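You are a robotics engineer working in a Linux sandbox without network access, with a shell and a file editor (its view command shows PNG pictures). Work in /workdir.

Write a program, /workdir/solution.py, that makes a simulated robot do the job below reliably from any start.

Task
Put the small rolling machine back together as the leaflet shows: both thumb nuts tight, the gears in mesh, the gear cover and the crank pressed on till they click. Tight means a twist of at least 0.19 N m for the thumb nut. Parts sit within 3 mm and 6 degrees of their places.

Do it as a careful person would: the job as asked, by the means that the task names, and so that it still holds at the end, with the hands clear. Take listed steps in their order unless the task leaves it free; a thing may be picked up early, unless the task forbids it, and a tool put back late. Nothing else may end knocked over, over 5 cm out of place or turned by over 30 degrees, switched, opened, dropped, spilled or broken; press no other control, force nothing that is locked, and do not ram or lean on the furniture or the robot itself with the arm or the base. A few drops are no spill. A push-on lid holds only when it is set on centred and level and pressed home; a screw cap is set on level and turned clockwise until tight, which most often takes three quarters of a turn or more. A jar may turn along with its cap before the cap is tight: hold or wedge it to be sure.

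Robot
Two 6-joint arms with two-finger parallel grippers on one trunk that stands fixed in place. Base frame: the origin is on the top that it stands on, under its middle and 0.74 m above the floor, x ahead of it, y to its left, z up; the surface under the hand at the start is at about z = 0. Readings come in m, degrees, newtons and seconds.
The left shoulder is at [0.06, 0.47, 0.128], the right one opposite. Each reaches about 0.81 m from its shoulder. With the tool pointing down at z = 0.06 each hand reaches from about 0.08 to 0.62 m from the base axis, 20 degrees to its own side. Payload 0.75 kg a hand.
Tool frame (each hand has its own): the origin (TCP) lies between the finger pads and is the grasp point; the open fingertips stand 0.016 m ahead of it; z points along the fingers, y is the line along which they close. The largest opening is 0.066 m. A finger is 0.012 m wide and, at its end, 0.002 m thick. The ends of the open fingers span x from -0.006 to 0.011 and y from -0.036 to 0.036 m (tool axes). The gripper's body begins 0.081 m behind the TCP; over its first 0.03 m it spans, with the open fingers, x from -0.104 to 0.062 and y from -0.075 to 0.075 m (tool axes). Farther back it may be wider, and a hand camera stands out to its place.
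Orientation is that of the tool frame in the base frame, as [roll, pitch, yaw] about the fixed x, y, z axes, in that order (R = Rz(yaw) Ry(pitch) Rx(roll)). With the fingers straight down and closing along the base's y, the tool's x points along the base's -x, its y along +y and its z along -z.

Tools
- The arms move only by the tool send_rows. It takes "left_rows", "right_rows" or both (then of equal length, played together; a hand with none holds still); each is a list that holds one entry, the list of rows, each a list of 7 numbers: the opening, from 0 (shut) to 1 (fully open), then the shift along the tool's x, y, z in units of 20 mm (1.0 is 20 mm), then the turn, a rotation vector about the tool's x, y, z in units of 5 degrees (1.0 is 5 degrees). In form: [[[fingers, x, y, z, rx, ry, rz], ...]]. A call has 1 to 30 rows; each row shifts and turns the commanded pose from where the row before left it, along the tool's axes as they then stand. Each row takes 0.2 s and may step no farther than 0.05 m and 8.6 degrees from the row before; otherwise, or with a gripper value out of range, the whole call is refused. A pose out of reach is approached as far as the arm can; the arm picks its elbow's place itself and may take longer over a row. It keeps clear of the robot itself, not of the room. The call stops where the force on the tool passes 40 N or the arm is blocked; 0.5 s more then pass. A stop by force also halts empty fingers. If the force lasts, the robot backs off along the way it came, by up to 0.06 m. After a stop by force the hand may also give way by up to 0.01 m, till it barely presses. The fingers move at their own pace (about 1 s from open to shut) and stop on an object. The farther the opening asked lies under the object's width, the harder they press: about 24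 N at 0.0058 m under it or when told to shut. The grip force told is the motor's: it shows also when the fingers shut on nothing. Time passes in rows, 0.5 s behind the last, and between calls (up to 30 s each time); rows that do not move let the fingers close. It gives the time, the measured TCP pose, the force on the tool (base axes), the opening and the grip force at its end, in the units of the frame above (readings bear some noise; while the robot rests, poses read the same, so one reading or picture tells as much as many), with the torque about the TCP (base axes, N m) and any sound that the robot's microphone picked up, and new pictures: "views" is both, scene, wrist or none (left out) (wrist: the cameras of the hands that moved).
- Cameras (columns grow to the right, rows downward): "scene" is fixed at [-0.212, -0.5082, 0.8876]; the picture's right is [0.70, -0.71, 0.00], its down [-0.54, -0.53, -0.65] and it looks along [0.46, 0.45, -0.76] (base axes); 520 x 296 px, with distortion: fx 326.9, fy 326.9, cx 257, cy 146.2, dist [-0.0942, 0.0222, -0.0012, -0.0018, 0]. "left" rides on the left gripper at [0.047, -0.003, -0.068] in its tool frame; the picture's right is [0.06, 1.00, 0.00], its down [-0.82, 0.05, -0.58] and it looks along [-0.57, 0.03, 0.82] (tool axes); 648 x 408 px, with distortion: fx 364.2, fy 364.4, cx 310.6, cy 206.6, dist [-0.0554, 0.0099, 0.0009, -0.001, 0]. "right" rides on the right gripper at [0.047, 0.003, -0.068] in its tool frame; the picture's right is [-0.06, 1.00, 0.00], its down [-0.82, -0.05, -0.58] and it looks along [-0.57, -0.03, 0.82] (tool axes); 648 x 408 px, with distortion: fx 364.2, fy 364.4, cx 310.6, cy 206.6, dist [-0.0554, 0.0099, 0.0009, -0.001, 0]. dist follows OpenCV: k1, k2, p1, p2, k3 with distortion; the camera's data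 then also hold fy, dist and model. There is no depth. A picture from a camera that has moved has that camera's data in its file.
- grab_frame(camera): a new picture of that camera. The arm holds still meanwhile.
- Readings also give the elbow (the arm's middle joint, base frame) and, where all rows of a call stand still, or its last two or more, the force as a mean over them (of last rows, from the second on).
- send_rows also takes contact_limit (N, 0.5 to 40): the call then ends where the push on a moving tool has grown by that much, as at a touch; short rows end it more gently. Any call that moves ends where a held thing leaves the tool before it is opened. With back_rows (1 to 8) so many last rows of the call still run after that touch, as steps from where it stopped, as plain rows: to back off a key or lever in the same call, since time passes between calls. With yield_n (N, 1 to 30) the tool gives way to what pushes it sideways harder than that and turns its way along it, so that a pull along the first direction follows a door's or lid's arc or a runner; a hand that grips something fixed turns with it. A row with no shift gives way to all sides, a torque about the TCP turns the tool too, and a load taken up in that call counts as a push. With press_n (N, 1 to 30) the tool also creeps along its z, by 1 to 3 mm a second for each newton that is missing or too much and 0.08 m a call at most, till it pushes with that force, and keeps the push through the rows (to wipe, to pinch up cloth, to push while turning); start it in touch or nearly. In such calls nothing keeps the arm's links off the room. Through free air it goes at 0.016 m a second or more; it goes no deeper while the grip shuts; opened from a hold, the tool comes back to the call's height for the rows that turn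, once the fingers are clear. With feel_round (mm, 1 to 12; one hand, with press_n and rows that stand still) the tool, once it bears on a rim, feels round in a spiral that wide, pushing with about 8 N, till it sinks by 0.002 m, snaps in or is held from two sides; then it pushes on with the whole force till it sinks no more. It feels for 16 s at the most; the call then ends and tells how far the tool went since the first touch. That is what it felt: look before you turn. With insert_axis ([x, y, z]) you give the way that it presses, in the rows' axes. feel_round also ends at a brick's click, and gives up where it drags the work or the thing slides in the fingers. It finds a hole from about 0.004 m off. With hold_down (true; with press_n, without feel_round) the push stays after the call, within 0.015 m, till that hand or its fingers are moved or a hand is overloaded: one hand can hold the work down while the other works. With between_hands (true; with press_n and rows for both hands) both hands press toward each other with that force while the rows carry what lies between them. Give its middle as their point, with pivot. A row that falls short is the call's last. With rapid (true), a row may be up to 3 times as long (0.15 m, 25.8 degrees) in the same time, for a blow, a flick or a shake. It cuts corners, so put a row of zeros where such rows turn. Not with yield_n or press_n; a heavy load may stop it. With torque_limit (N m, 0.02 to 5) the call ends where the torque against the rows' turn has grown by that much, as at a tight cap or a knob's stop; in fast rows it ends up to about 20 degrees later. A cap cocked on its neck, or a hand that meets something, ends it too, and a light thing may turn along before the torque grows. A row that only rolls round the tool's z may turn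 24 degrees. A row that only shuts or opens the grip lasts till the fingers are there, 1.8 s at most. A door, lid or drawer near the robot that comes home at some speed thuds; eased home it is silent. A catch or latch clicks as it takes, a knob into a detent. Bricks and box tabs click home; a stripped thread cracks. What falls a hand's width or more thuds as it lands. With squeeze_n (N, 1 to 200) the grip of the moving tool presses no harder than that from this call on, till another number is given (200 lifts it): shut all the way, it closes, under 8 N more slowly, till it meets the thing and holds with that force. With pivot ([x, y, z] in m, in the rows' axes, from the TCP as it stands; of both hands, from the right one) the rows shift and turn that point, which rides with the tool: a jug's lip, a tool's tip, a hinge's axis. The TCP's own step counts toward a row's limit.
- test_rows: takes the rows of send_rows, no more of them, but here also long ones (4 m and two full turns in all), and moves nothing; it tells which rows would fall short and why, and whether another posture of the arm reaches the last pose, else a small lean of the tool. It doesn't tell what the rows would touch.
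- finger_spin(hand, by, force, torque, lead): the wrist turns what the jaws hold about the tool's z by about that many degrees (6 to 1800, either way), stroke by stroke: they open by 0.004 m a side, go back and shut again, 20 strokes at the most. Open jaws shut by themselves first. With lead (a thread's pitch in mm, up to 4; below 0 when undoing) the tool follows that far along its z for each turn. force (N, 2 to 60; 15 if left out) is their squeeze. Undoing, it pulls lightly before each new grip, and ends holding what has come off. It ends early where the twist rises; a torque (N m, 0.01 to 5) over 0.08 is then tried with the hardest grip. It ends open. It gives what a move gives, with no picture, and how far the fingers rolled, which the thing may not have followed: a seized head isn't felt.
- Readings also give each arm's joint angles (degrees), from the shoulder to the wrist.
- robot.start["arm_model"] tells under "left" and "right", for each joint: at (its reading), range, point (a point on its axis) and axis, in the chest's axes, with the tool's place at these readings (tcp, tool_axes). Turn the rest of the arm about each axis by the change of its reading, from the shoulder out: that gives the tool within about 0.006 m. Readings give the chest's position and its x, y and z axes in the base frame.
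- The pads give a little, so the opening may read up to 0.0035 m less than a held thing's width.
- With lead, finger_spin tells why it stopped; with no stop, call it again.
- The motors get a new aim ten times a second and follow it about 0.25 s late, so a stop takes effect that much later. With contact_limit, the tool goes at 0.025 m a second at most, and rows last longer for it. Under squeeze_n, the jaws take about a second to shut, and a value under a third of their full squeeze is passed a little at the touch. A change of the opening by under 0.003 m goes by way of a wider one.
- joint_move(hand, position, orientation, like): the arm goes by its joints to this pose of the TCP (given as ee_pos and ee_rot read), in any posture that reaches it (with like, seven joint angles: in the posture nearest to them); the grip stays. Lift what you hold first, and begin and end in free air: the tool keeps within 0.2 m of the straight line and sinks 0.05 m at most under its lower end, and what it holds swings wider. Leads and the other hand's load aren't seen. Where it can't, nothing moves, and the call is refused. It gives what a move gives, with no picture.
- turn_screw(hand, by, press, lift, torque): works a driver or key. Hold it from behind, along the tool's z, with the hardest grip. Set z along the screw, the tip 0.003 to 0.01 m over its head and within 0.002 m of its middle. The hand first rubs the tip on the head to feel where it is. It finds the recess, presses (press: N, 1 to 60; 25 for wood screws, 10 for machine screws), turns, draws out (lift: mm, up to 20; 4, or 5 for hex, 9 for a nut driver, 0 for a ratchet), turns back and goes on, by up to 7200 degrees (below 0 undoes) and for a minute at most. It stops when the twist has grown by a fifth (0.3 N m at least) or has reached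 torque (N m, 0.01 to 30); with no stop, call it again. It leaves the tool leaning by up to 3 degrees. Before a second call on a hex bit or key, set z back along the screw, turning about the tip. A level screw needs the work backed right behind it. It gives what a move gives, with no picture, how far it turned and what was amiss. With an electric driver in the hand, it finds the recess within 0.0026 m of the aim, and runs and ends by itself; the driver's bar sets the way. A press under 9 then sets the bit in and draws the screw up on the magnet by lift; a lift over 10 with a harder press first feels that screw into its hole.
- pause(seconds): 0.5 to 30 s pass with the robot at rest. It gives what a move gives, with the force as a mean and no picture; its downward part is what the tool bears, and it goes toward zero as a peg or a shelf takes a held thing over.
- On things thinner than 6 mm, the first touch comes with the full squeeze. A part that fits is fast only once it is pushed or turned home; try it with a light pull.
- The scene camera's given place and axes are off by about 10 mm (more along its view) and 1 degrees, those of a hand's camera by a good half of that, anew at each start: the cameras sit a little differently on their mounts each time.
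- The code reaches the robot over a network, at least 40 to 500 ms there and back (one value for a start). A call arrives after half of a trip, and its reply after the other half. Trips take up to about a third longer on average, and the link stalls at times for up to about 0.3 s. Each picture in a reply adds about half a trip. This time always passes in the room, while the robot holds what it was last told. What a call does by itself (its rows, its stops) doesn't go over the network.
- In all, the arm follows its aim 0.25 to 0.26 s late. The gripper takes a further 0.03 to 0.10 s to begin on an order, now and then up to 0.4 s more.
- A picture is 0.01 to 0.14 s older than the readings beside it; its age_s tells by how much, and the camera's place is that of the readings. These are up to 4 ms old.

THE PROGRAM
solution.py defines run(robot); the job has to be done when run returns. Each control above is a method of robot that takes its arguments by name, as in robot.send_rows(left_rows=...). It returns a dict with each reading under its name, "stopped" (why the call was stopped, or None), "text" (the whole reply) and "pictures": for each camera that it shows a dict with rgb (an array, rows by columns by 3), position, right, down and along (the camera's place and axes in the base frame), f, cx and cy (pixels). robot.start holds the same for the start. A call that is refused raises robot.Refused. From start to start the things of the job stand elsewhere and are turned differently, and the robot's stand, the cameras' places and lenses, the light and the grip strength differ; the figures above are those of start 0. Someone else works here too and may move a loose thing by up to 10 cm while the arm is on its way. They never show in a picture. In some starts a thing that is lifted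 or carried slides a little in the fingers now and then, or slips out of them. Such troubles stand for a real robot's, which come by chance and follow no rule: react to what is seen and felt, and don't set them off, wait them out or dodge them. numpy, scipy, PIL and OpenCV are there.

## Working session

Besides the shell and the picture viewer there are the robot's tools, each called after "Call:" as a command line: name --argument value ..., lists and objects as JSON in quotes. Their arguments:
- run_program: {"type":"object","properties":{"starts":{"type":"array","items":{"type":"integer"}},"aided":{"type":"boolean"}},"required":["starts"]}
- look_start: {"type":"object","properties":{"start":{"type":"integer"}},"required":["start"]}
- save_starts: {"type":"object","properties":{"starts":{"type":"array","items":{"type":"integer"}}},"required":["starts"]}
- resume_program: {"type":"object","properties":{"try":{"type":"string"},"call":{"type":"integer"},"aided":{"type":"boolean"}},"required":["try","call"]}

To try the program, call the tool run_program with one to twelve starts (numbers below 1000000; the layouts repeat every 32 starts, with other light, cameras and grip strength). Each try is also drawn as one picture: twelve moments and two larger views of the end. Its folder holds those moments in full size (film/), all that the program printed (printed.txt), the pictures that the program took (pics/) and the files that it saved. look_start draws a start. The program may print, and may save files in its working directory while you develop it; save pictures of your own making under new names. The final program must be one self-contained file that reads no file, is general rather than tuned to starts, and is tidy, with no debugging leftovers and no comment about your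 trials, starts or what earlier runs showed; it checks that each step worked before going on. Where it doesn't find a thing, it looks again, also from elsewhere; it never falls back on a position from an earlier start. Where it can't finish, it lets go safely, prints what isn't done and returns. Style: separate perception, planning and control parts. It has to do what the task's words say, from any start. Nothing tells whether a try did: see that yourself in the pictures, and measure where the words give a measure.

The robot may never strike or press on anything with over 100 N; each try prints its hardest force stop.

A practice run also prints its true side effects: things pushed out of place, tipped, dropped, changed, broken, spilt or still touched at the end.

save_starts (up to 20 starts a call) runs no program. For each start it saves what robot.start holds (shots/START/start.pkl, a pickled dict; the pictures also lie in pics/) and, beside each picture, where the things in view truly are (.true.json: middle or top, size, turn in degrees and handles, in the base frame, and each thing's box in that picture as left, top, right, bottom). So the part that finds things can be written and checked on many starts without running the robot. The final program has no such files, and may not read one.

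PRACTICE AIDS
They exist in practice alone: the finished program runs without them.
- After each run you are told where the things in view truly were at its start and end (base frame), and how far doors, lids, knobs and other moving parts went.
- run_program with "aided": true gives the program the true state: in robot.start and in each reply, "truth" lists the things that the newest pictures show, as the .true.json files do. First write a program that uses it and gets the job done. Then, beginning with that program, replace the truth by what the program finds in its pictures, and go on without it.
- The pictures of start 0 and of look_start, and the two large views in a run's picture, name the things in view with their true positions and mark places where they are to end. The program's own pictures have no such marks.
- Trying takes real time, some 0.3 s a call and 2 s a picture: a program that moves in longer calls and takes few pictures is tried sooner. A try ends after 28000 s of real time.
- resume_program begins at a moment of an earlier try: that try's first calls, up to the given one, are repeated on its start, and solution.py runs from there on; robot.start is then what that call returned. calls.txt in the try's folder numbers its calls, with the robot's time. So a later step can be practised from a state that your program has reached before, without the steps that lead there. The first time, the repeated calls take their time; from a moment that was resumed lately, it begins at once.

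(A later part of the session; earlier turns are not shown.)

View /workdir/v/a.png

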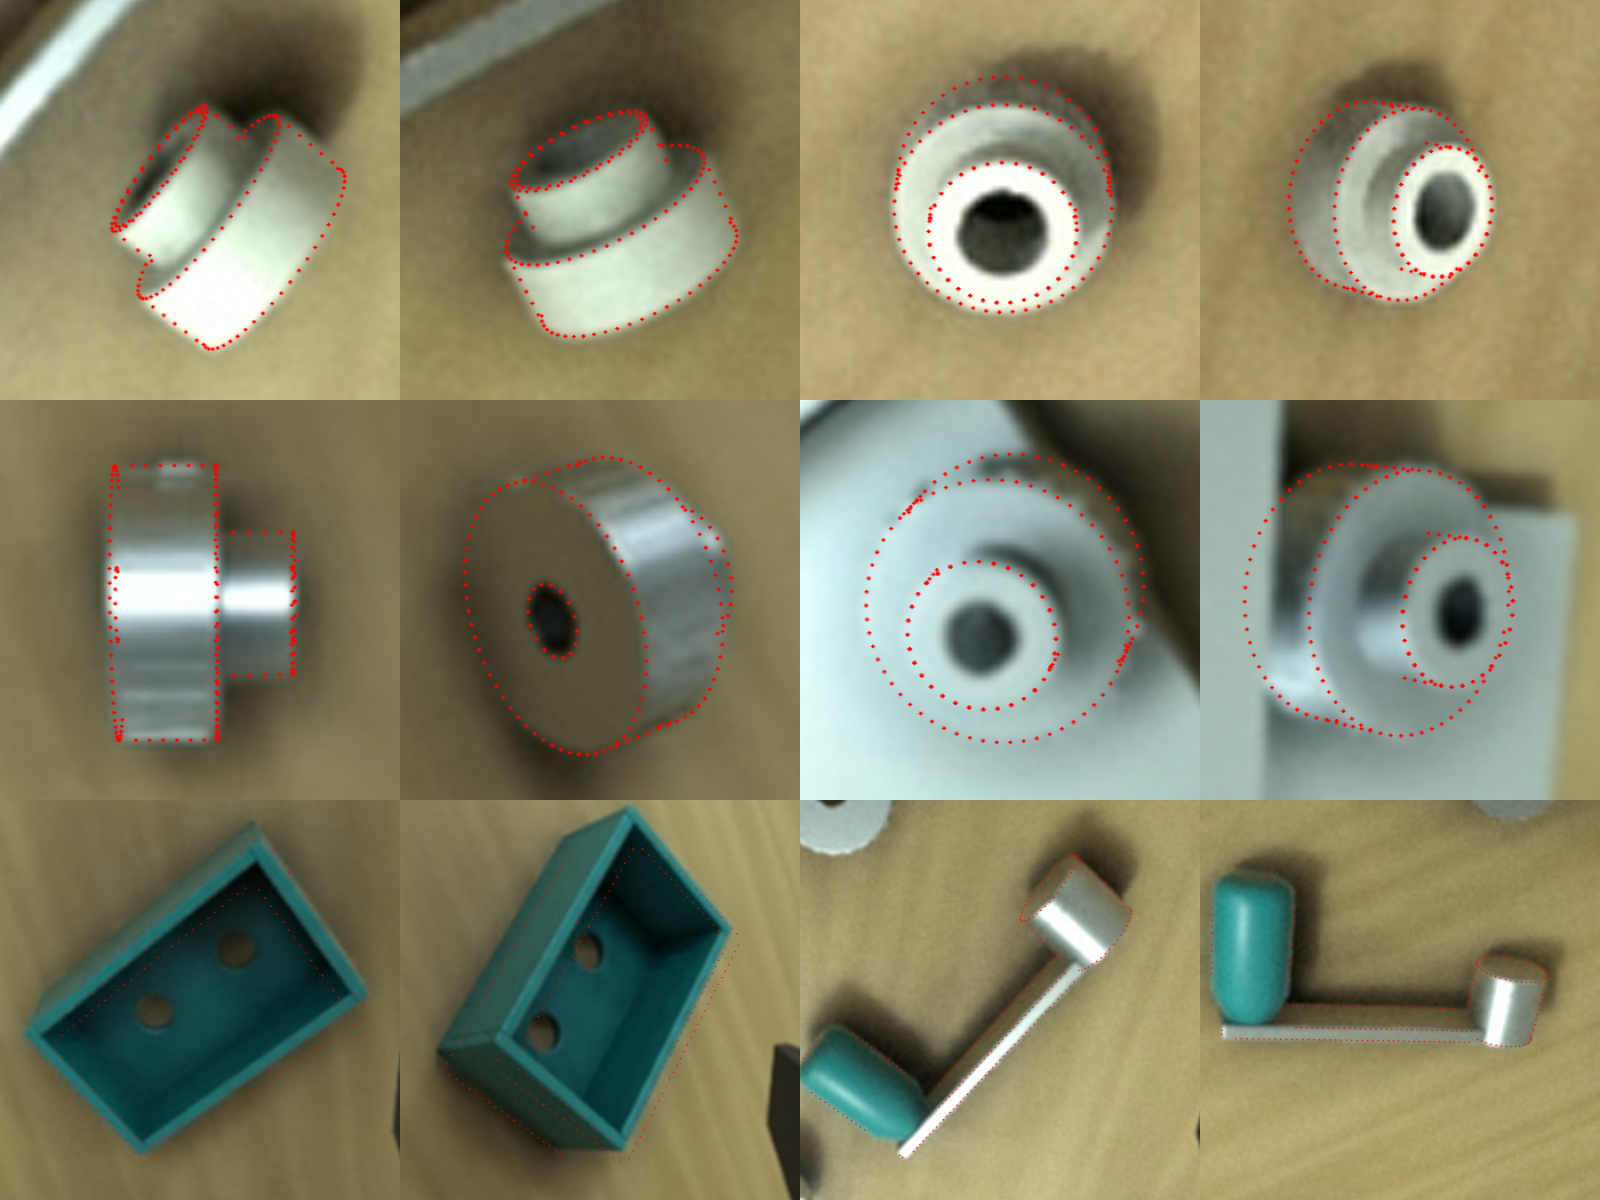

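```bash
cd /workdir; wc -l src/*.py x/*.py tools/*.py; cat tools/build.py
```

```text
   193 src/a_base.py
   204 src/b_shapes.py
   164 src/c_kit.py
   325 src/d_vision.py
   239 src/e_scan.py
    27 src/f_bench.py
   194 src/g_plan.py
   161 src/h_grasp.py
   183 src/i_arm.py
   242 src/j_crew.py
   156 src/k_fetch.py
   243 src/l_fit.py
   134 src/m_job.py
    50 x/dev.py
    22 x/e1.py
    14 x/e10.py
    12 x/e11.py
    27 x/e12.py
     8 x/e13.py
    58 x/e14.py
    38 x/e15.py
    28 x/e16.py
    18 x/e17.py
    14 x/e2.py
    21 x/e3.py
    20 x/e4.py
    23 x/e5.py
    11 x/e6.py
    24 x/e7.py
    18 x/e8.py
     9 x/e9.py
   107 x/lab.py
    31 x/pk.py
     6 tools/build.py
    23 tools/cal18.py
    15 tools/cal18b.py
    45 tools/core.py
    10 tools/crops.py
    29 tools/d1.py
    17 tools/d2.py
     7 tools/d3.py
    31 tools/feas.py
    11 tools/fell.py
     8 tools/fellv.py
    60 tools/fingers.py
     9 tools/fits.py
    74 tools/hous.py
    35 tools/kin.py
    14 tools/lay.py
    22 tools/layplot.py
    53 tools/ld.py
    11 tools/mont.py
    18 tools/moved.py
    11 tools/plot.py
     4 tools/sl.py
    23 tools/sm.py
     5 tools/sub.py
    17 tools/t_cal.py
    17 tools/t_crank.py
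    19 tools/t_free.py
    11 tools/t_insp.py
     9 tools/t_r2.py
    12 tools/t_rough.py
    36 tools/t_scan.py
    22 tools/t_search.py
     9 tools/t_track.py
    18 tools/wip.py
    43 tools/xlib.py
  3772 total
import sys,glob
parts=[open(f).read() for f in sorted(glob.glob('/workdir/src/*.py'))]
s=''.join(parts)
if len(sys.argv)==1: s=''.join(l for l in s.splitlines(True) if not l.rstrip().endswith('#dev'))
for extra in sys.argv[1:]: s+='\n\n'+open(f'/workdir/x/{extra}.py').read()
compile(s,'solution.py','exec');open('/workdir/solution.py','w').write(s);print(len(s.splitlines()),'lines')
```

```bash
cd /workdir; cat src/a_base.py src/b_shapes.py
```

```text
"""Put the small rolling machine together.

The file has four parts: geometry and the models of robot and kit, perception,
planning, and control with the steps of the leaflet.  Lengths are in metres,
angles in radians, and poses are 4 x 4 matrices.
"""
import copy
import itertools
import re
from dataclasses import dataclass
from functools import cached_property, lru_cache

import cv2
import numpy as np
from scipy.spatial import cKDTree
from scipy.spatial.transform import Rotation

MM = 1e-3
DEG = np.pi / 180
X, Y, Z = np.eye(3)


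class Trouble(Exception):
    """A step did not work out."""


# ---------------------------------------------------------------------------
# Geometry
# ---------------------------------------------------------------------------

def rot(vector):
    return cv2.Rodrigues(np.asarray(vector, float))[0]


def rotvec(R):
    return Rotation.from_matrix(R).as_rotvec()


def pose(R=np.eye(3), p=(0, 0, 0)):
    T = np.eye(4)
    T[:3, :3] = R
    T[:3, 3] = p
    return T


def shift(x=0.0, y=0.0, z=0.0):
    return pose(p=(x, y, z))


def upright(p, yaw=0.0):
    return pose(rot(yaw * Z), p)


def twist(x):
    return pose(rot(x[3:6]), x[:3])


def untwist(T):
    return np.r_[T[:3, 3], rotvec(T[:3, :3])]


def inv(T):
    return pose(T[:3, :3].T, -T[:3, :3].T @ T[:3, 3])


def apply(T, points):
    return np.asarray(points) @ T[:3, :3].T + T[:3, 3]


def norm(v):
    return np.linalg.norm(v, axis=-1)


def unit(v):
    return v / (norm(v)[..., None] + 1e-12)


def wrap(angle, period=2 * np.pi):
    return (angle + period / 2) % period - period / 2


def yaw_of(T):
    return np.arctan2(T[1, 0] - T[0, 1], T[0, 0] + T[1, 1])


def lean_of(T):
    return np.arccos(np.clip(T[2, 2], -1, 1))


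def yaw_to(v):
    return np.arctan2(v[1], v[0])


def blend(A, B, t):
    """The pose a fraction t of the way from A to B."""
    R = A[:3, :3] @ rot(t * rotvec(A[:3, :3].T @ B[:3, :3]))
    return pose(R, A[:3, 3] + t * (B[:3, 3] - A[:3, 3]))


def level_fit(model, seen):
    """The pose on the table that best carries points in x and y onto others."""
    a, b = (points @ [1, 1j] for points in (model, seen))
    turn = np.angle(np.vdot(a - a.mean(), b - b.mean()))
    origin = b.mean() - np.exp(1j * turn) * a.mean()
    return upright((origin.real, origin.imag, 0), turn)


def sigmas(*values):
    """Three lengths in mm and three angles in degrees, as a twist."""
    return np.array(values, float) * np.repeat([MM, DEG], 3)


# ---------------------------------------------------------------------------
# The arm's kinematics
# ---------------------------------------------------------------------------

class Chain:
    """One arm: the pose that its joints read, and the pose that it truly has."""

    ELBOW = np.array([0.0594, 0.0, 0.3])
    FOREARM = 0.3
    HAND = 0.1995
    LOW = np.array([-150, -70, 24, -120, 12, -168]) * DEG
    HIGH = np.array([150, 66, 168, 120, 121, 168]) * DEG

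    def __init__(self, side, shoulder):
        self.sign = 1 if side == "left" else -1
        self.shoulder = np.array(shoulder, float)
        self.offsets = np.zeros(6)
        self.sag = np.zeros(3)

    def links(self, q):
        """The tool's pose, and the axis of each joint with a point on it."""
        s = self.sign
        waist = rot(-s * q[0] * Z)
        upper = waist @ rot(q[1] * Y)
        fore = upper @ rot(q[2] * Y)
        roll = fore @ rot(-s * q[3] * Z)
        hand = roll @ rot(q[4] * Y) @ rot(-s * q[5] * Z)
        elbow = self.shoulder + upper @ self.ELBOW
        wrist = elbow + self.FOREARM * fore[:, 2]
        axes = np.array([-s * Z, waist[:, 1], waist[:, 1], -s * fore[:, 2], roll[:, 1], -s * hand[:, 2]])
        points = np.array([self.shoulder, self.shoulder, elbow, wrist, wrist, wrist])
        return pose(hand, wrist + self.HAND * hand[:, 2]), axes, points

    def forward(self, q):
        return self.links(q)[0]

    def inverse(self, T):
        """Joints for a pose, elbow up and wrist bent down; None beyond the arm's length."""
        s = self.sign
        w = T[:3, 3] - self.HAND * T[:3, 2] - self.shoulder
        upper, far = norm(self.ELBOW), norm(w)
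        if not 0.05 < far < upper + self.FOREARM:
            return None
        knee = np.arctan2(self.ELBOW[0], self.ELBOW[2])
        inner = np.arccos((upper ** 2 + far ** 2 - self.FOREARM ** 2) / (2 * upper * far))
        bend = np.arccos((far ** 2 - upper ** 2 - self.FOREARM ** 2) / (2 * upper * self.FOREARM))
        heading = np.arctan2(w[1], w[0])
        lift = np.arctan2(norm(w[:2]), w[2]) - inner - knee
        M = (rot(heading * Z) @ rot((lift + bend + knee) * Y)).T @ T[:3, :3]
        return np.array([-s * heading, lift, bend + knee, -s * np.arctan2(M[1, 2], M[0, 2]),
                         np.arccos(np.clip(M[2, 2], -1, 1)), -s * np.arctan2(M[2, 1], -M[2, 0])])

    def jacobian(self, q, point=None):
        T, axes, points = self.links(q)
        point = T[:3, 3] if point is None else point
        return np.vstack([np.cross(axes, point - points).T, axes.T])

    @staticmethod
    def levers(q):
        """How far out the upper arm, the forearm and the hand point."""
        upper, fore = np.sin(q[1] + 0.2), np.sin(q[1] + q[2])
        return upper, fore, fore * np.cos(q[4]) + np.cos(q[1] + q[2]) * np.sin(q[4]) * np.cos(q[3])

    def slack(self, q, offsets=None, sag=None):
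        """How far each joint truly stands from its reading."""
        slack = np.array(self.offsets if offsets is None else offsets)
        sag = self.sag if sag is None else sag
        upper, fore, hand = self.levers(q)
        slack[[1, 2, 4]] += sag * [upper + 0.6 * fore, fore - 1, hand]
        return slack

    def true_pose(self, q):
        return self.forward(q + self.slack(q))

    def joints_for(self, T):
        """The readings at which the tool truly has this pose; None if out of reach."""
        true = self.inverse(T)
        if true is None:
            return None
        q = true - self.slack(true - self.offsets)
        return q if np.all(q > self.LOW) and np.all(q < self.HIGH) else None


# ---------------------------------------------------------------------------
# Shapes: what a thing looks like, and the room that it takes
# ---------------------------------------------------------------------------

class Shape:
    """Edges for the camera and solids for hiding and collisions; built in mm.

    An edge's sign is 1 where it is darker on its inner side, -1 where it is
    brighter there, and 0 where that depends on the background.  Turns about z
    by the period change nothing; a round thing has the period 0.
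    """

    def __init__(self, name, pitch=1.5, period=2 * np.pi):
        self.name, self.pitch, self.period = name, pitch, period
        self.points, self.tangents, self.signs = np.zeros((0, 3)), np.zeros((0, 3)), np.zeros(0)
        self.flanks, self.cylinders, self.boxes = [], [], []
        self.underside = None

    def _add(self, points, tangents, sign):
        self.points = np.vstack([self.points, points * MM])
        self.tangents = np.vstack([self.tangents, tangents])
        self.signs = np.r_[self.signs, np.broadcast_to(sign, len(points))]
        return self

    def line(self, a, b, sign=0, pitch=None):
        a, b = np.array(a, float), np.array(b, float)
        n = max(1, int(norm(b - a) / (pitch or self.pitch)) - 1)
        t = np.arange(1, n + 1)[:, None] / (n + 1)
        return self._add(a + t * (b - a), np.tile(unit(b - a), (n, 1)), sign)

    def frame(self, hx, hy, z, x=0, sign=0, pitch=None):
        corners = [(x - hx, -hy, z), (x + hx, -hy, z), (x + hx, hy, z), (x - hx, hy, z)]
        for a, b in zip(corners, corners[1:] + corners[:1]):
            self.line(a, b, sign, pitch)
        return self

    def ring(self, r, z, x=0, sign=0):
        a = np.linspace(0, 2 * np.pi, max(16, int(2 * np.pi * r / self.pitch)), endpoint=False)
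        c, s = np.cos(a), np.sin(a)
        return self._add(np.c_[x + r * c, r * s, z + 0 * a], np.c_[-s, c, 0 * a], sign)

    def flank(self, r, z0, z1, x=0, pitch=None):
        """The two lines along which a cylinder stands out from its background."""
        n = max(2, int((z1 - z0) / (pitch or self.pitch)))
        self.flanks.append((x * MM, r * MM, (z0 + (np.arange(n) + 0.5) * (z1 - z0) / n) * MM))
        return self

    def cylinder(self, r, z0, z1, x=0):
        self.cylinders.append(np.array([x, r, z0, z1]) * MM)
        return self

    def box(self, hx, hy, z0, z1, x=0, y=0):
        self.boxes.append(np.array([[x - hx, y - hy, z0], [x + hx, y + hy, z1]]) * MM)
        return self

    def join(self, other, x, z, edges=True):
        """Take in another shape that stands at x and z."""
        offset = np.array([x, 0, z]) * MM
        self.cylinders += [c + offset[[0, 1, 2, 2]] for c in other.cylinders]
        self.boxes += [b + offset for b in other.boxes]
        if edges:
            self.flanks += [(fx + offset[0], r, heights + offset[2]) for fx, r, heights in other.flanks]
            self._add((other.points + offset) / MM, other.tangents, other.signs)
        return self

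    def below(self):
        """A copy to take further edges, which count when the shape is seen from the side or from below."""
        self.underside = Shape(self.name, self.pitch).join(self, 0, 0)
        return self.underside

    def facing(self, eye):
        return self.underside if self.underside and eye[2] < 0.55 * norm(eye) else self

    def edges(self, eye):
        """Points, tangents and signs of the edges as seen from a place in the shape's frame."""
        model = self.facing(eye)
        points, tangents, signs = [model.points], [model.tangents], [model.signs]
        for x, r, heights in model.flanks:
            to_eye = eye[:2] - [x, 0]
            if norm(to_eye) < 1.3 * r:
                continue
            for side in (-1, 1):
                a = np.arctan2(to_eye[1], to_eye[0]) + side * np.arccos(r / norm(to_eye))
                points.append(np.c_[x + r * np.cos(a) + 0 * heights, r * np.sin(a) + 0 * heights, heights])
                tangents.append(np.tile(Z, (len(heights), 1)))
                signs.append(0 * heights)
        return np.vstack(points), np.vstack(tangents), np.concatenate(signs)

    def hides(self, points, eye, grow):
        """Which points the solids, grown by so much, hide from the eye."""
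        ray = eye - points
        ray[np.abs(ray) < 1e-9] = 1e-9
        hidden = np.zeros(len(points), bool)
        for low, high in self.boxes:
            t0, t1 = (low - grow - points) / ray, (high + grow - points) / ray
            enter, leave = np.minimum(t0, t1).max(1), np.maximum(t0, t1).min(1)
            hidden |= np.maximum(enter, 0) < np.minimum(leave, 1)
        for x, r, z0, z1 in self.cylinders:
            p, d = points[:, :2] - [x, 0], ray[:, :2]
            dd = (d * d).sum(1)
            middle = -(p * d).sum(1) / dd
            half = np.sqrt(np.maximum(middle ** 2 - ((p * p).sum(1) - (r + grow) ** 2) / dd, 0))
            t0, t1 = (z0 - grow - points[:, 2]) / ray[:, 2], (z1 + grow - points[:, 2]) / ray[:, 2]
            enter = np.maximum(middle - half, np.minimum(t0, t1))
            leave = np.minimum(middle + half, np.maximum(t0, t1))
            hidden |= np.maximum(enter, 0) < np.minimum(leave, 1)
        return hidden

    def distance(self, points):
        """How far points are from the solids; below 0 inside."""
        gaps = []
        if self.boxes:
            low, high = np.array(self.boxes).transpose(1, 0, 2)[:, :, None]
            gaps.append(np.maximum(low - points, points - high))
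        for x, r, z0, z1 in self.cylinders:
            side = np.hypot(points[:, 0] - x, points[:, 1]) - r
            gaps.append(np.c_[side, np.minimum(side, 0), np.maximum(z0 - points[:, 2], points[:, 2] - z1)][None])
        gaps = np.concatenate(gaps)
        outside = np.maximum(gaps, 0)
        return (np.sqrt(np.einsum("snk,snk->sn", outside, outside)) + np.minimum(gaps.max(2), 0)).min(0)

    @cached_property
    def solid_corners(self):
        a = np.arange(24) * np.pi / 6
        drums = [np.c_[x + r * np.cos(a), r * np.sin(a), np.repeat(ends, 12)] for x, r, *ends in self.cylinders]
        return drums + [np.array(list(itertools.product(*box.T))) for box in self.boxes]

    @cached_property
    def corners(self):
        return np.vstack(self.solid_corners)

    @cached_property
    def bounds(self):
        return np.array([self.corners.min(0), self.corners.max(0)])

    @cached_property
    def skin(self):
        """Points all over the solids."""
        def steps(a, b, pitch):
            return np.linspace(a, b, int((b - a) / pitch) + 2)
        points = []
        for low, high in self.boxes:
            pitch = max(6 * MM, norm(high - low) / 18)
            grid = np.array(list(itertools.product(*(steps(a, b, pitch) for a, b in zip(low, high)))))
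            points.append(grid[np.any(np.isclose(grid, low) | np.isclose(grid, high), 1)])
        for x, r, z0, z1 in self.cylinders:
            pitch = max(6 * MM, r / 2)
            a, z = (v.ravel() for v in np.meshgrid(steps(0, 2 * np.pi, pitch / r)[1:], steps(z0, z1, pitch)))
            points += [np.c_[x + r * np.cos(a), r * np.sin(a), z], [[x, 0, z1]]]
        return np.vstack(points)


@dataclass(eq=False)
class Thing:
    shape: Shape
    pose: np.ndarray

    @property
    def middle(self):
        return apply(self.pose, self.shape.bounds.mean(0))

    @property
    def skin(self):
        return apply(self.pose, self.shape.skin)

    @property
    def heights(self):
        """Of its lowest and its highest point."""
        heights = apply(self.pose, self.shape.corners)[:, 2]
        return heights.min(), heights.max()

    def distance(self, points):
        return self.shape.distance(apply(inv(self.pose), np.atleast_2d(points)))

    def hides(self, points, eye):
        return self.shape.hides(apply(inv(self.pose), points), apply(inv(self.pose), eye), 0.6 * MM)


@lru_cache(None)
def hand_shape(gap, sweep=0):
    """The room that a hand takes with its fingers so many mm apart and opening by so many more, in the tool's frame."""
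    shape = Shape("hand")
    slices = [(16, 12, -2, 9.5, 3.5), (12, 7, -4, 10.5, 5.5), (7, 0, -7, 12, 8.5), (0, -8, -10, 14, 11.5),
              (-8, -16, -13, 16, 15), (-16, -24, -16, 18, 18.5), (-24, -34, -20, 22, 23), (-34, -76, -27, 30, 27)]
    for front, back, x0, x1, thick in slices:
        inner, outer = gap / 2 + (16 - front) * 0.1, (gap + sweep) / 2 + thick
        for side in (-1, 1):
            shape.box((x1 - x0) / 2, (outer - inner) / 2, back, front, (x0 + x1) / 2, side * (outer + inner) / 2)
    rail, camera, motor = (20, 77, -102, -73), (24, 14, -98, -64, 44), (62, 33, -138, -96, -46)
    return shape.box(*rail).box(34, 55, -102, -83, -4).box(*camera).box(*motor).cylinder(42, -225, -130)


def finger_shape(opening):
    """The outlines that the fingers show to their own camera, in the tool's frame."""
    shape = Shape("fingers", 1.2)
    for side in (1, -1):
        def at(x, y, z):
            return x, side * (y + opening / MM / 2), z
        shape.line(at(-1.2, 0, 16), at(6.5, 0, 16), -side, 1.0)
        shape.line(at(-1.2, 0, 16), at(-25.5, 6.7, -50.3), side, 2.2)
        shape.line(at(8.92, 2.13, 15), at(12.0, 8.87, -0.4), -side, 1.0)
    return shape
```

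```bash
cd /workdir; cat src/c_kit.py
```

```text
# The kit, in mm.  Each part has its origin in its lowest face and z up; the
# machine's frame is that of the housing, with x toward the long roller.
DECK, ROD_TOP, PLATE_SEAT = 26, 156, 136
ROD_X, SLOT_X, ROLLER_X = 54, 32, 13
STUB, BARREL_TOP = 11, 120.5
TOOTH = 36 * DEG


def housing_shape():
    shape = Shape("end housing", 2.0).frame(66, 33, DECK, pitch=4).box(66, 33, 0, DECK)
    shape.ring(6.45, DECK, ROLLER_X, 1).ring(4.4, DECK, -ROLLER_X, 1)
    for side in (-1, 1):
        shape.frame(3.4, 10.45, DECK, side * SLOT_X, 1, 3).cylinder(3, DECK, ROD_TOP, side * ROD_X)
        shape.flank(2.95, DECK + 8, 138, side * ROD_X, 5).ring(2.5, ROD_TOP, side * ROD_X)
    return shape


def roller_shape(name, length):
    shape = Shape(name, period=0).cylinder(4, 0, length - 1.5).cylinder(12.5, STUB + 0.5, BARREL_TOP - 0.5)
    shape.ring(12.05, BARREL_TOP).ring(12.5, STUB + 0.5).flank(12.5, STUB + 3, BARREL_TOP - 2, pitch=4)
    shape.ring(2.5, length).flank(4, BARREL_TOP + 2, length - 2, pitch=2).below().flank(4, 1.5, STUB - 1)
    return shape


def wiper_shape():
    shape = Shape("blue wiper", period=np.pi).box(2.55, 10.05, 0, 120).frame(2.55, 10.05, 120).frame(2.55, 10.05, 0)
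    for x, y in itertools.product((-2.55, 2.55), (-10.05, 10.05)):
        shape.line((x, y, 0), (x, y, 120), pitch=4)
    return shape


def plate_shape():
    shape = Shape("side plate", period=np.pi).box(66, 27, 0, 6).frame(66, 27, 6, pitch=3.5)
    for side in (-1, 1):
        shape.ring(7.4, 6, side * ROLLER_X).ring(3.6, 6, side * ROD_X)
    return shape


def gear_shape():
    shape = Shape("brass gear", 1.1, TOOTH).ring(4.4, 10, sign=1).cylinder(14.5, 0, 10)
    for k, side in itertools.product(range(10), (-1, 1)):
        a, b, c = np.array([[9.7, side * 1.7, 10], [12.5, side * 1.62, 10], [15, side * 0.8, 10]]) @ rot(-k * TOOTH * Z)
        shape.line(a, b, pitch=0.9).line(b, c, pitch=0.8)
    return shape


def cover_shape():
    shape = Shape("gear cover", 1.3, np.pi).box(34, 21, 0, 26).frame(34, 21, 26, pitch=2.5)
    underside = shape.ring(4.8, 26, ROLLER_X, 1).ring(4.8, 26, -ROLLER_X, 1).below()
    underside.frame(34, 21, 0, pitch=2.5).frame(31.5, 18.5, 0, sign=1, pitch=2.5)
    for x, y in itertools.product((-34, 34), (-21, 21)):
        underside.line((x, y, 0), (x, y, 26), pitch=2.5)
    return shape


def crank_shape():
    shape = Shape("crank", 1.3).cylinder(8.4, 0, 18).ring(8.6, 18).flank(8.35, 2, 16)
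    shape.cylinder(8.7, 4, 35, 65).ring(8.7, 34.3, 65).flank(8.85, 12, 32, 65, 2).box(32, 6.5, 0, 4, 40)
    shape.line((9, 6.55, 4), (56, 6.55, 4), pitch=2).line((9, -6.55, 4), (56, -6.55, 4), pitch=2)
    shape.below().ring(8.4, 0).line((9, 6.55, 0), (71, 6.55, 0), pitch=2).line((9, -6.55, 0), (71, -6.55, 0), pitch=2)
    return shape


HOUSING, WIPER, PLATE = housing_shape(), wiper_shape(), plate_shape()
GEAR, COVER, CRANK = gear_shape(), cover_shape(), crank_shape()
LONG_ROLLER, SHORT_ROLLER = roller_shape("long roller", 168), roller_shape("short roller", 152)
TUBE = Shape("spacer tube", 1.2, 0).cylinder(6.4, 0, 110).ring(6.45, 110).ring(3.64, 110, sign=1).ring(6.5, 0)
TUBE.flank(6.5, 2, 108, pitch=4)
BUSH = Shape("nylon bush", 1.3, 0).cylinder(10.4, 6.2, 14).cylinder(7, 0, 6.2).ring(10.43, 14).ring(10.43, 6.25)
BUSH.ring(4.35, 14, sign=1).below().ring(7, 0).ring(4.35, 0, sign=1).flank(10.4, 6.7, 13.5).flank(7, 0.5, 5.5)
NUT = Shape("thumb nut", 1.3, 0).cylinder(12.6, 7.4, 16.6).cylinder(7, 0, 7.4).ring(12.44, 17).ring(12.74, 7.4)
NUT.ring(3.54, 17, sign=1).below().ring(7, 0).ring(3.5, 0, sign=1).flank(12.6, 8, 16).flank(7, 0.5, 6.5)

# The tall parts wait in a rack, the others on the table or on a low rest.
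RACKED = [(LONG_ROLLER, (-60, 35, 9)), (SHORT_ROLLER, (0, 35, 9)), (TUBE, (60, 35, 20)),
          (WIPER, (-60, -35, 6)), (WIPER, (0, -35, 6)), (TUBE, (60, -35, 20))]
LOOSE = {HOUSING: 1, PLATE: 1, COVER: 1, CRANK: 1, GEAR: 2, BUSH: 2, NUT: 2}
PLATE_REST = 12 * MM
REST = Shape("rest").box(6, 40, 0, 11, 34).box(6, 40, 0, 11, -34)
RACK = Shape("rack").box(90, 65, 0, 20).box(3, 3, 20, 40, 60, 35).box(3, 3, 20, 40, 60, -35)
MAST = Shape("mast").cylinder(48, 0, 110).cylinder(40, 110, 450, -25)
FOOT = Shape("foot of an arm").cylinder(105, 0, 22).cylinder(65, 22, 55)
ARM_LINK = Shape("link of an arm").cylinder(55, -30, 330)
ARM_HAND = Shape("other hand").box(105, 90, -215, -60, -15).box(45, 75, -60, 25)
LEAFLET_HEIGHT, LEAFLET_LEAN = 0.265, 0.44


@dataclass(frozen=True)
class Handling:
    """How a part is gripped; lengths in mm."""
    width: float             # between the fingers
    tips: float              # height of the fingertips on the part
    turns: tuple = ()        # the tool's yaws on the part; any if none is given
    lift: float = 30         # straight up from where it waits
    pads: tuple = (1,)       # places across the pads, along the tool's x


def is_tall(shape):
    return shape.bounds[1, 2] > 0.1


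HALF_TURN = (0, np.pi)
HANDLING = {
    LONG_ROLLER: Handling(25, 97), SHORT_ROLLER: Handling(25, 97), WIPER: Handling(20, 96, HALF_TURN, pads=(4, 0)),
    TUBE: Handling(12, 86, lift=36), PLATE: Handling(54, -5, HALF_TURN), BUSH: Handling(20, 7.7),
    NUT: Handling(24, 8.5), GEAR: Handling(28.5, 2.3, tuple(np.arange(10) * TOOTH)),
    COVER: Handling(42, 9, HALF_TURN), CRANK: Handling(16.8, 4, HALF_TURN),
}


@dataclass(frozen=True)
class Step:
    """Where a part goes in the machine; the heights are those of its foot, in mm."""
    shape: Shape
    x: float
    gates: tuple             # where it has to find its way onto or into something
    seat: float              # where it ends

    @property
    def rest(self):
        """Where it comes to rest when it is set on; a nut then stands on its thread."""
        return self.seat + THREAD * (self.shape is NUT)

    @property
    def clicks(self):
        return self.shape in (COVER, CRANK)

    def place(self, yaw=0.0):
        """The part's pose in the machine when it has been set on."""
        return upright((self.x * MM, 0, self.rest * MM), yaw)

    @property
    def rise(self):
        """From there up to where it is free of the machine, in m."""
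        return (max(self.gates[0], LONG_TOP * (self.shape is COVER)) + 8 - self.rest) * MM


LONG_TOP, SHORT_TOP, ROD_LEDGE, PLATE_TOP, GEAR_TOP, THREAD = 183, 167, 140, 142, 160, 7
STEPS = [
    Step(LONG_ROLLER, ROLLER_X, (DECK,), DECK - STUB), Step(SHORT_ROLLER, -ROLLER_X, (DECK,), DECK - STUB),
    Step(WIPER, SLOT_X, (DECK,), 14), Step(WIPER, -SLOT_X, (DECK,), 14),
    Step(TUBE, ROD_X, (ROD_TOP, ROD_LEDGE), DECK), Step(TUBE, -ROD_X, (ROD_TOP, ROD_LEDGE), DECK),
    Step(PLATE, 0, (LONG_TOP, SHORT_TOP, ROD_TOP, ROD_LEDGE), PLATE_SEAT),
    Step(BUSH, ROLLER_X, (LONG_TOP, PLATE_TOP), PLATE_SEAT), Step(BUSH, -ROLLER_X, (SHORT_TOP, PLATE_TOP), PLATE_SEAT),
    Step(NUT, ROD_X, (ROD_TOP,), PLATE_TOP), Step(NUT, -ROD_X, (ROD_TOP,), PLATE_TOP),
    Step(GEAR, ROLLER_X, (LONG_TOP,), 150), Step(GEAR, -ROLLER_X, (SHORT_TOP, GEAR_TOP), 150),
    Step(COVER, 0, (GEAR_TOP,), PLATE_TOP), Step(CRANK, ROLLER_X, (LONG_TOP,), 168),
]


@lru_cache(None)
def machine_shape(done, without=None):
    """The machine after so many steps, if need be without the part of one of them."""
    shape = Shape("machine").join(HOUSING, 0, 0, done < 7)
    for step in STEPS[:done]:
        if step is not without:
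            shape.join(step.shape, step.x, step.seat, done >= 7 and step.shape not in (GEAR, WIPER, TUBE))
    for side in (-1, 1):
        shape.flank(2.9, 143, ROD_TOP - 1, side * ROD_X, 2)
        if done >= 7:
            shape.ring(2.5, ROD_TOP, side * ROD_X)
    return shape
```

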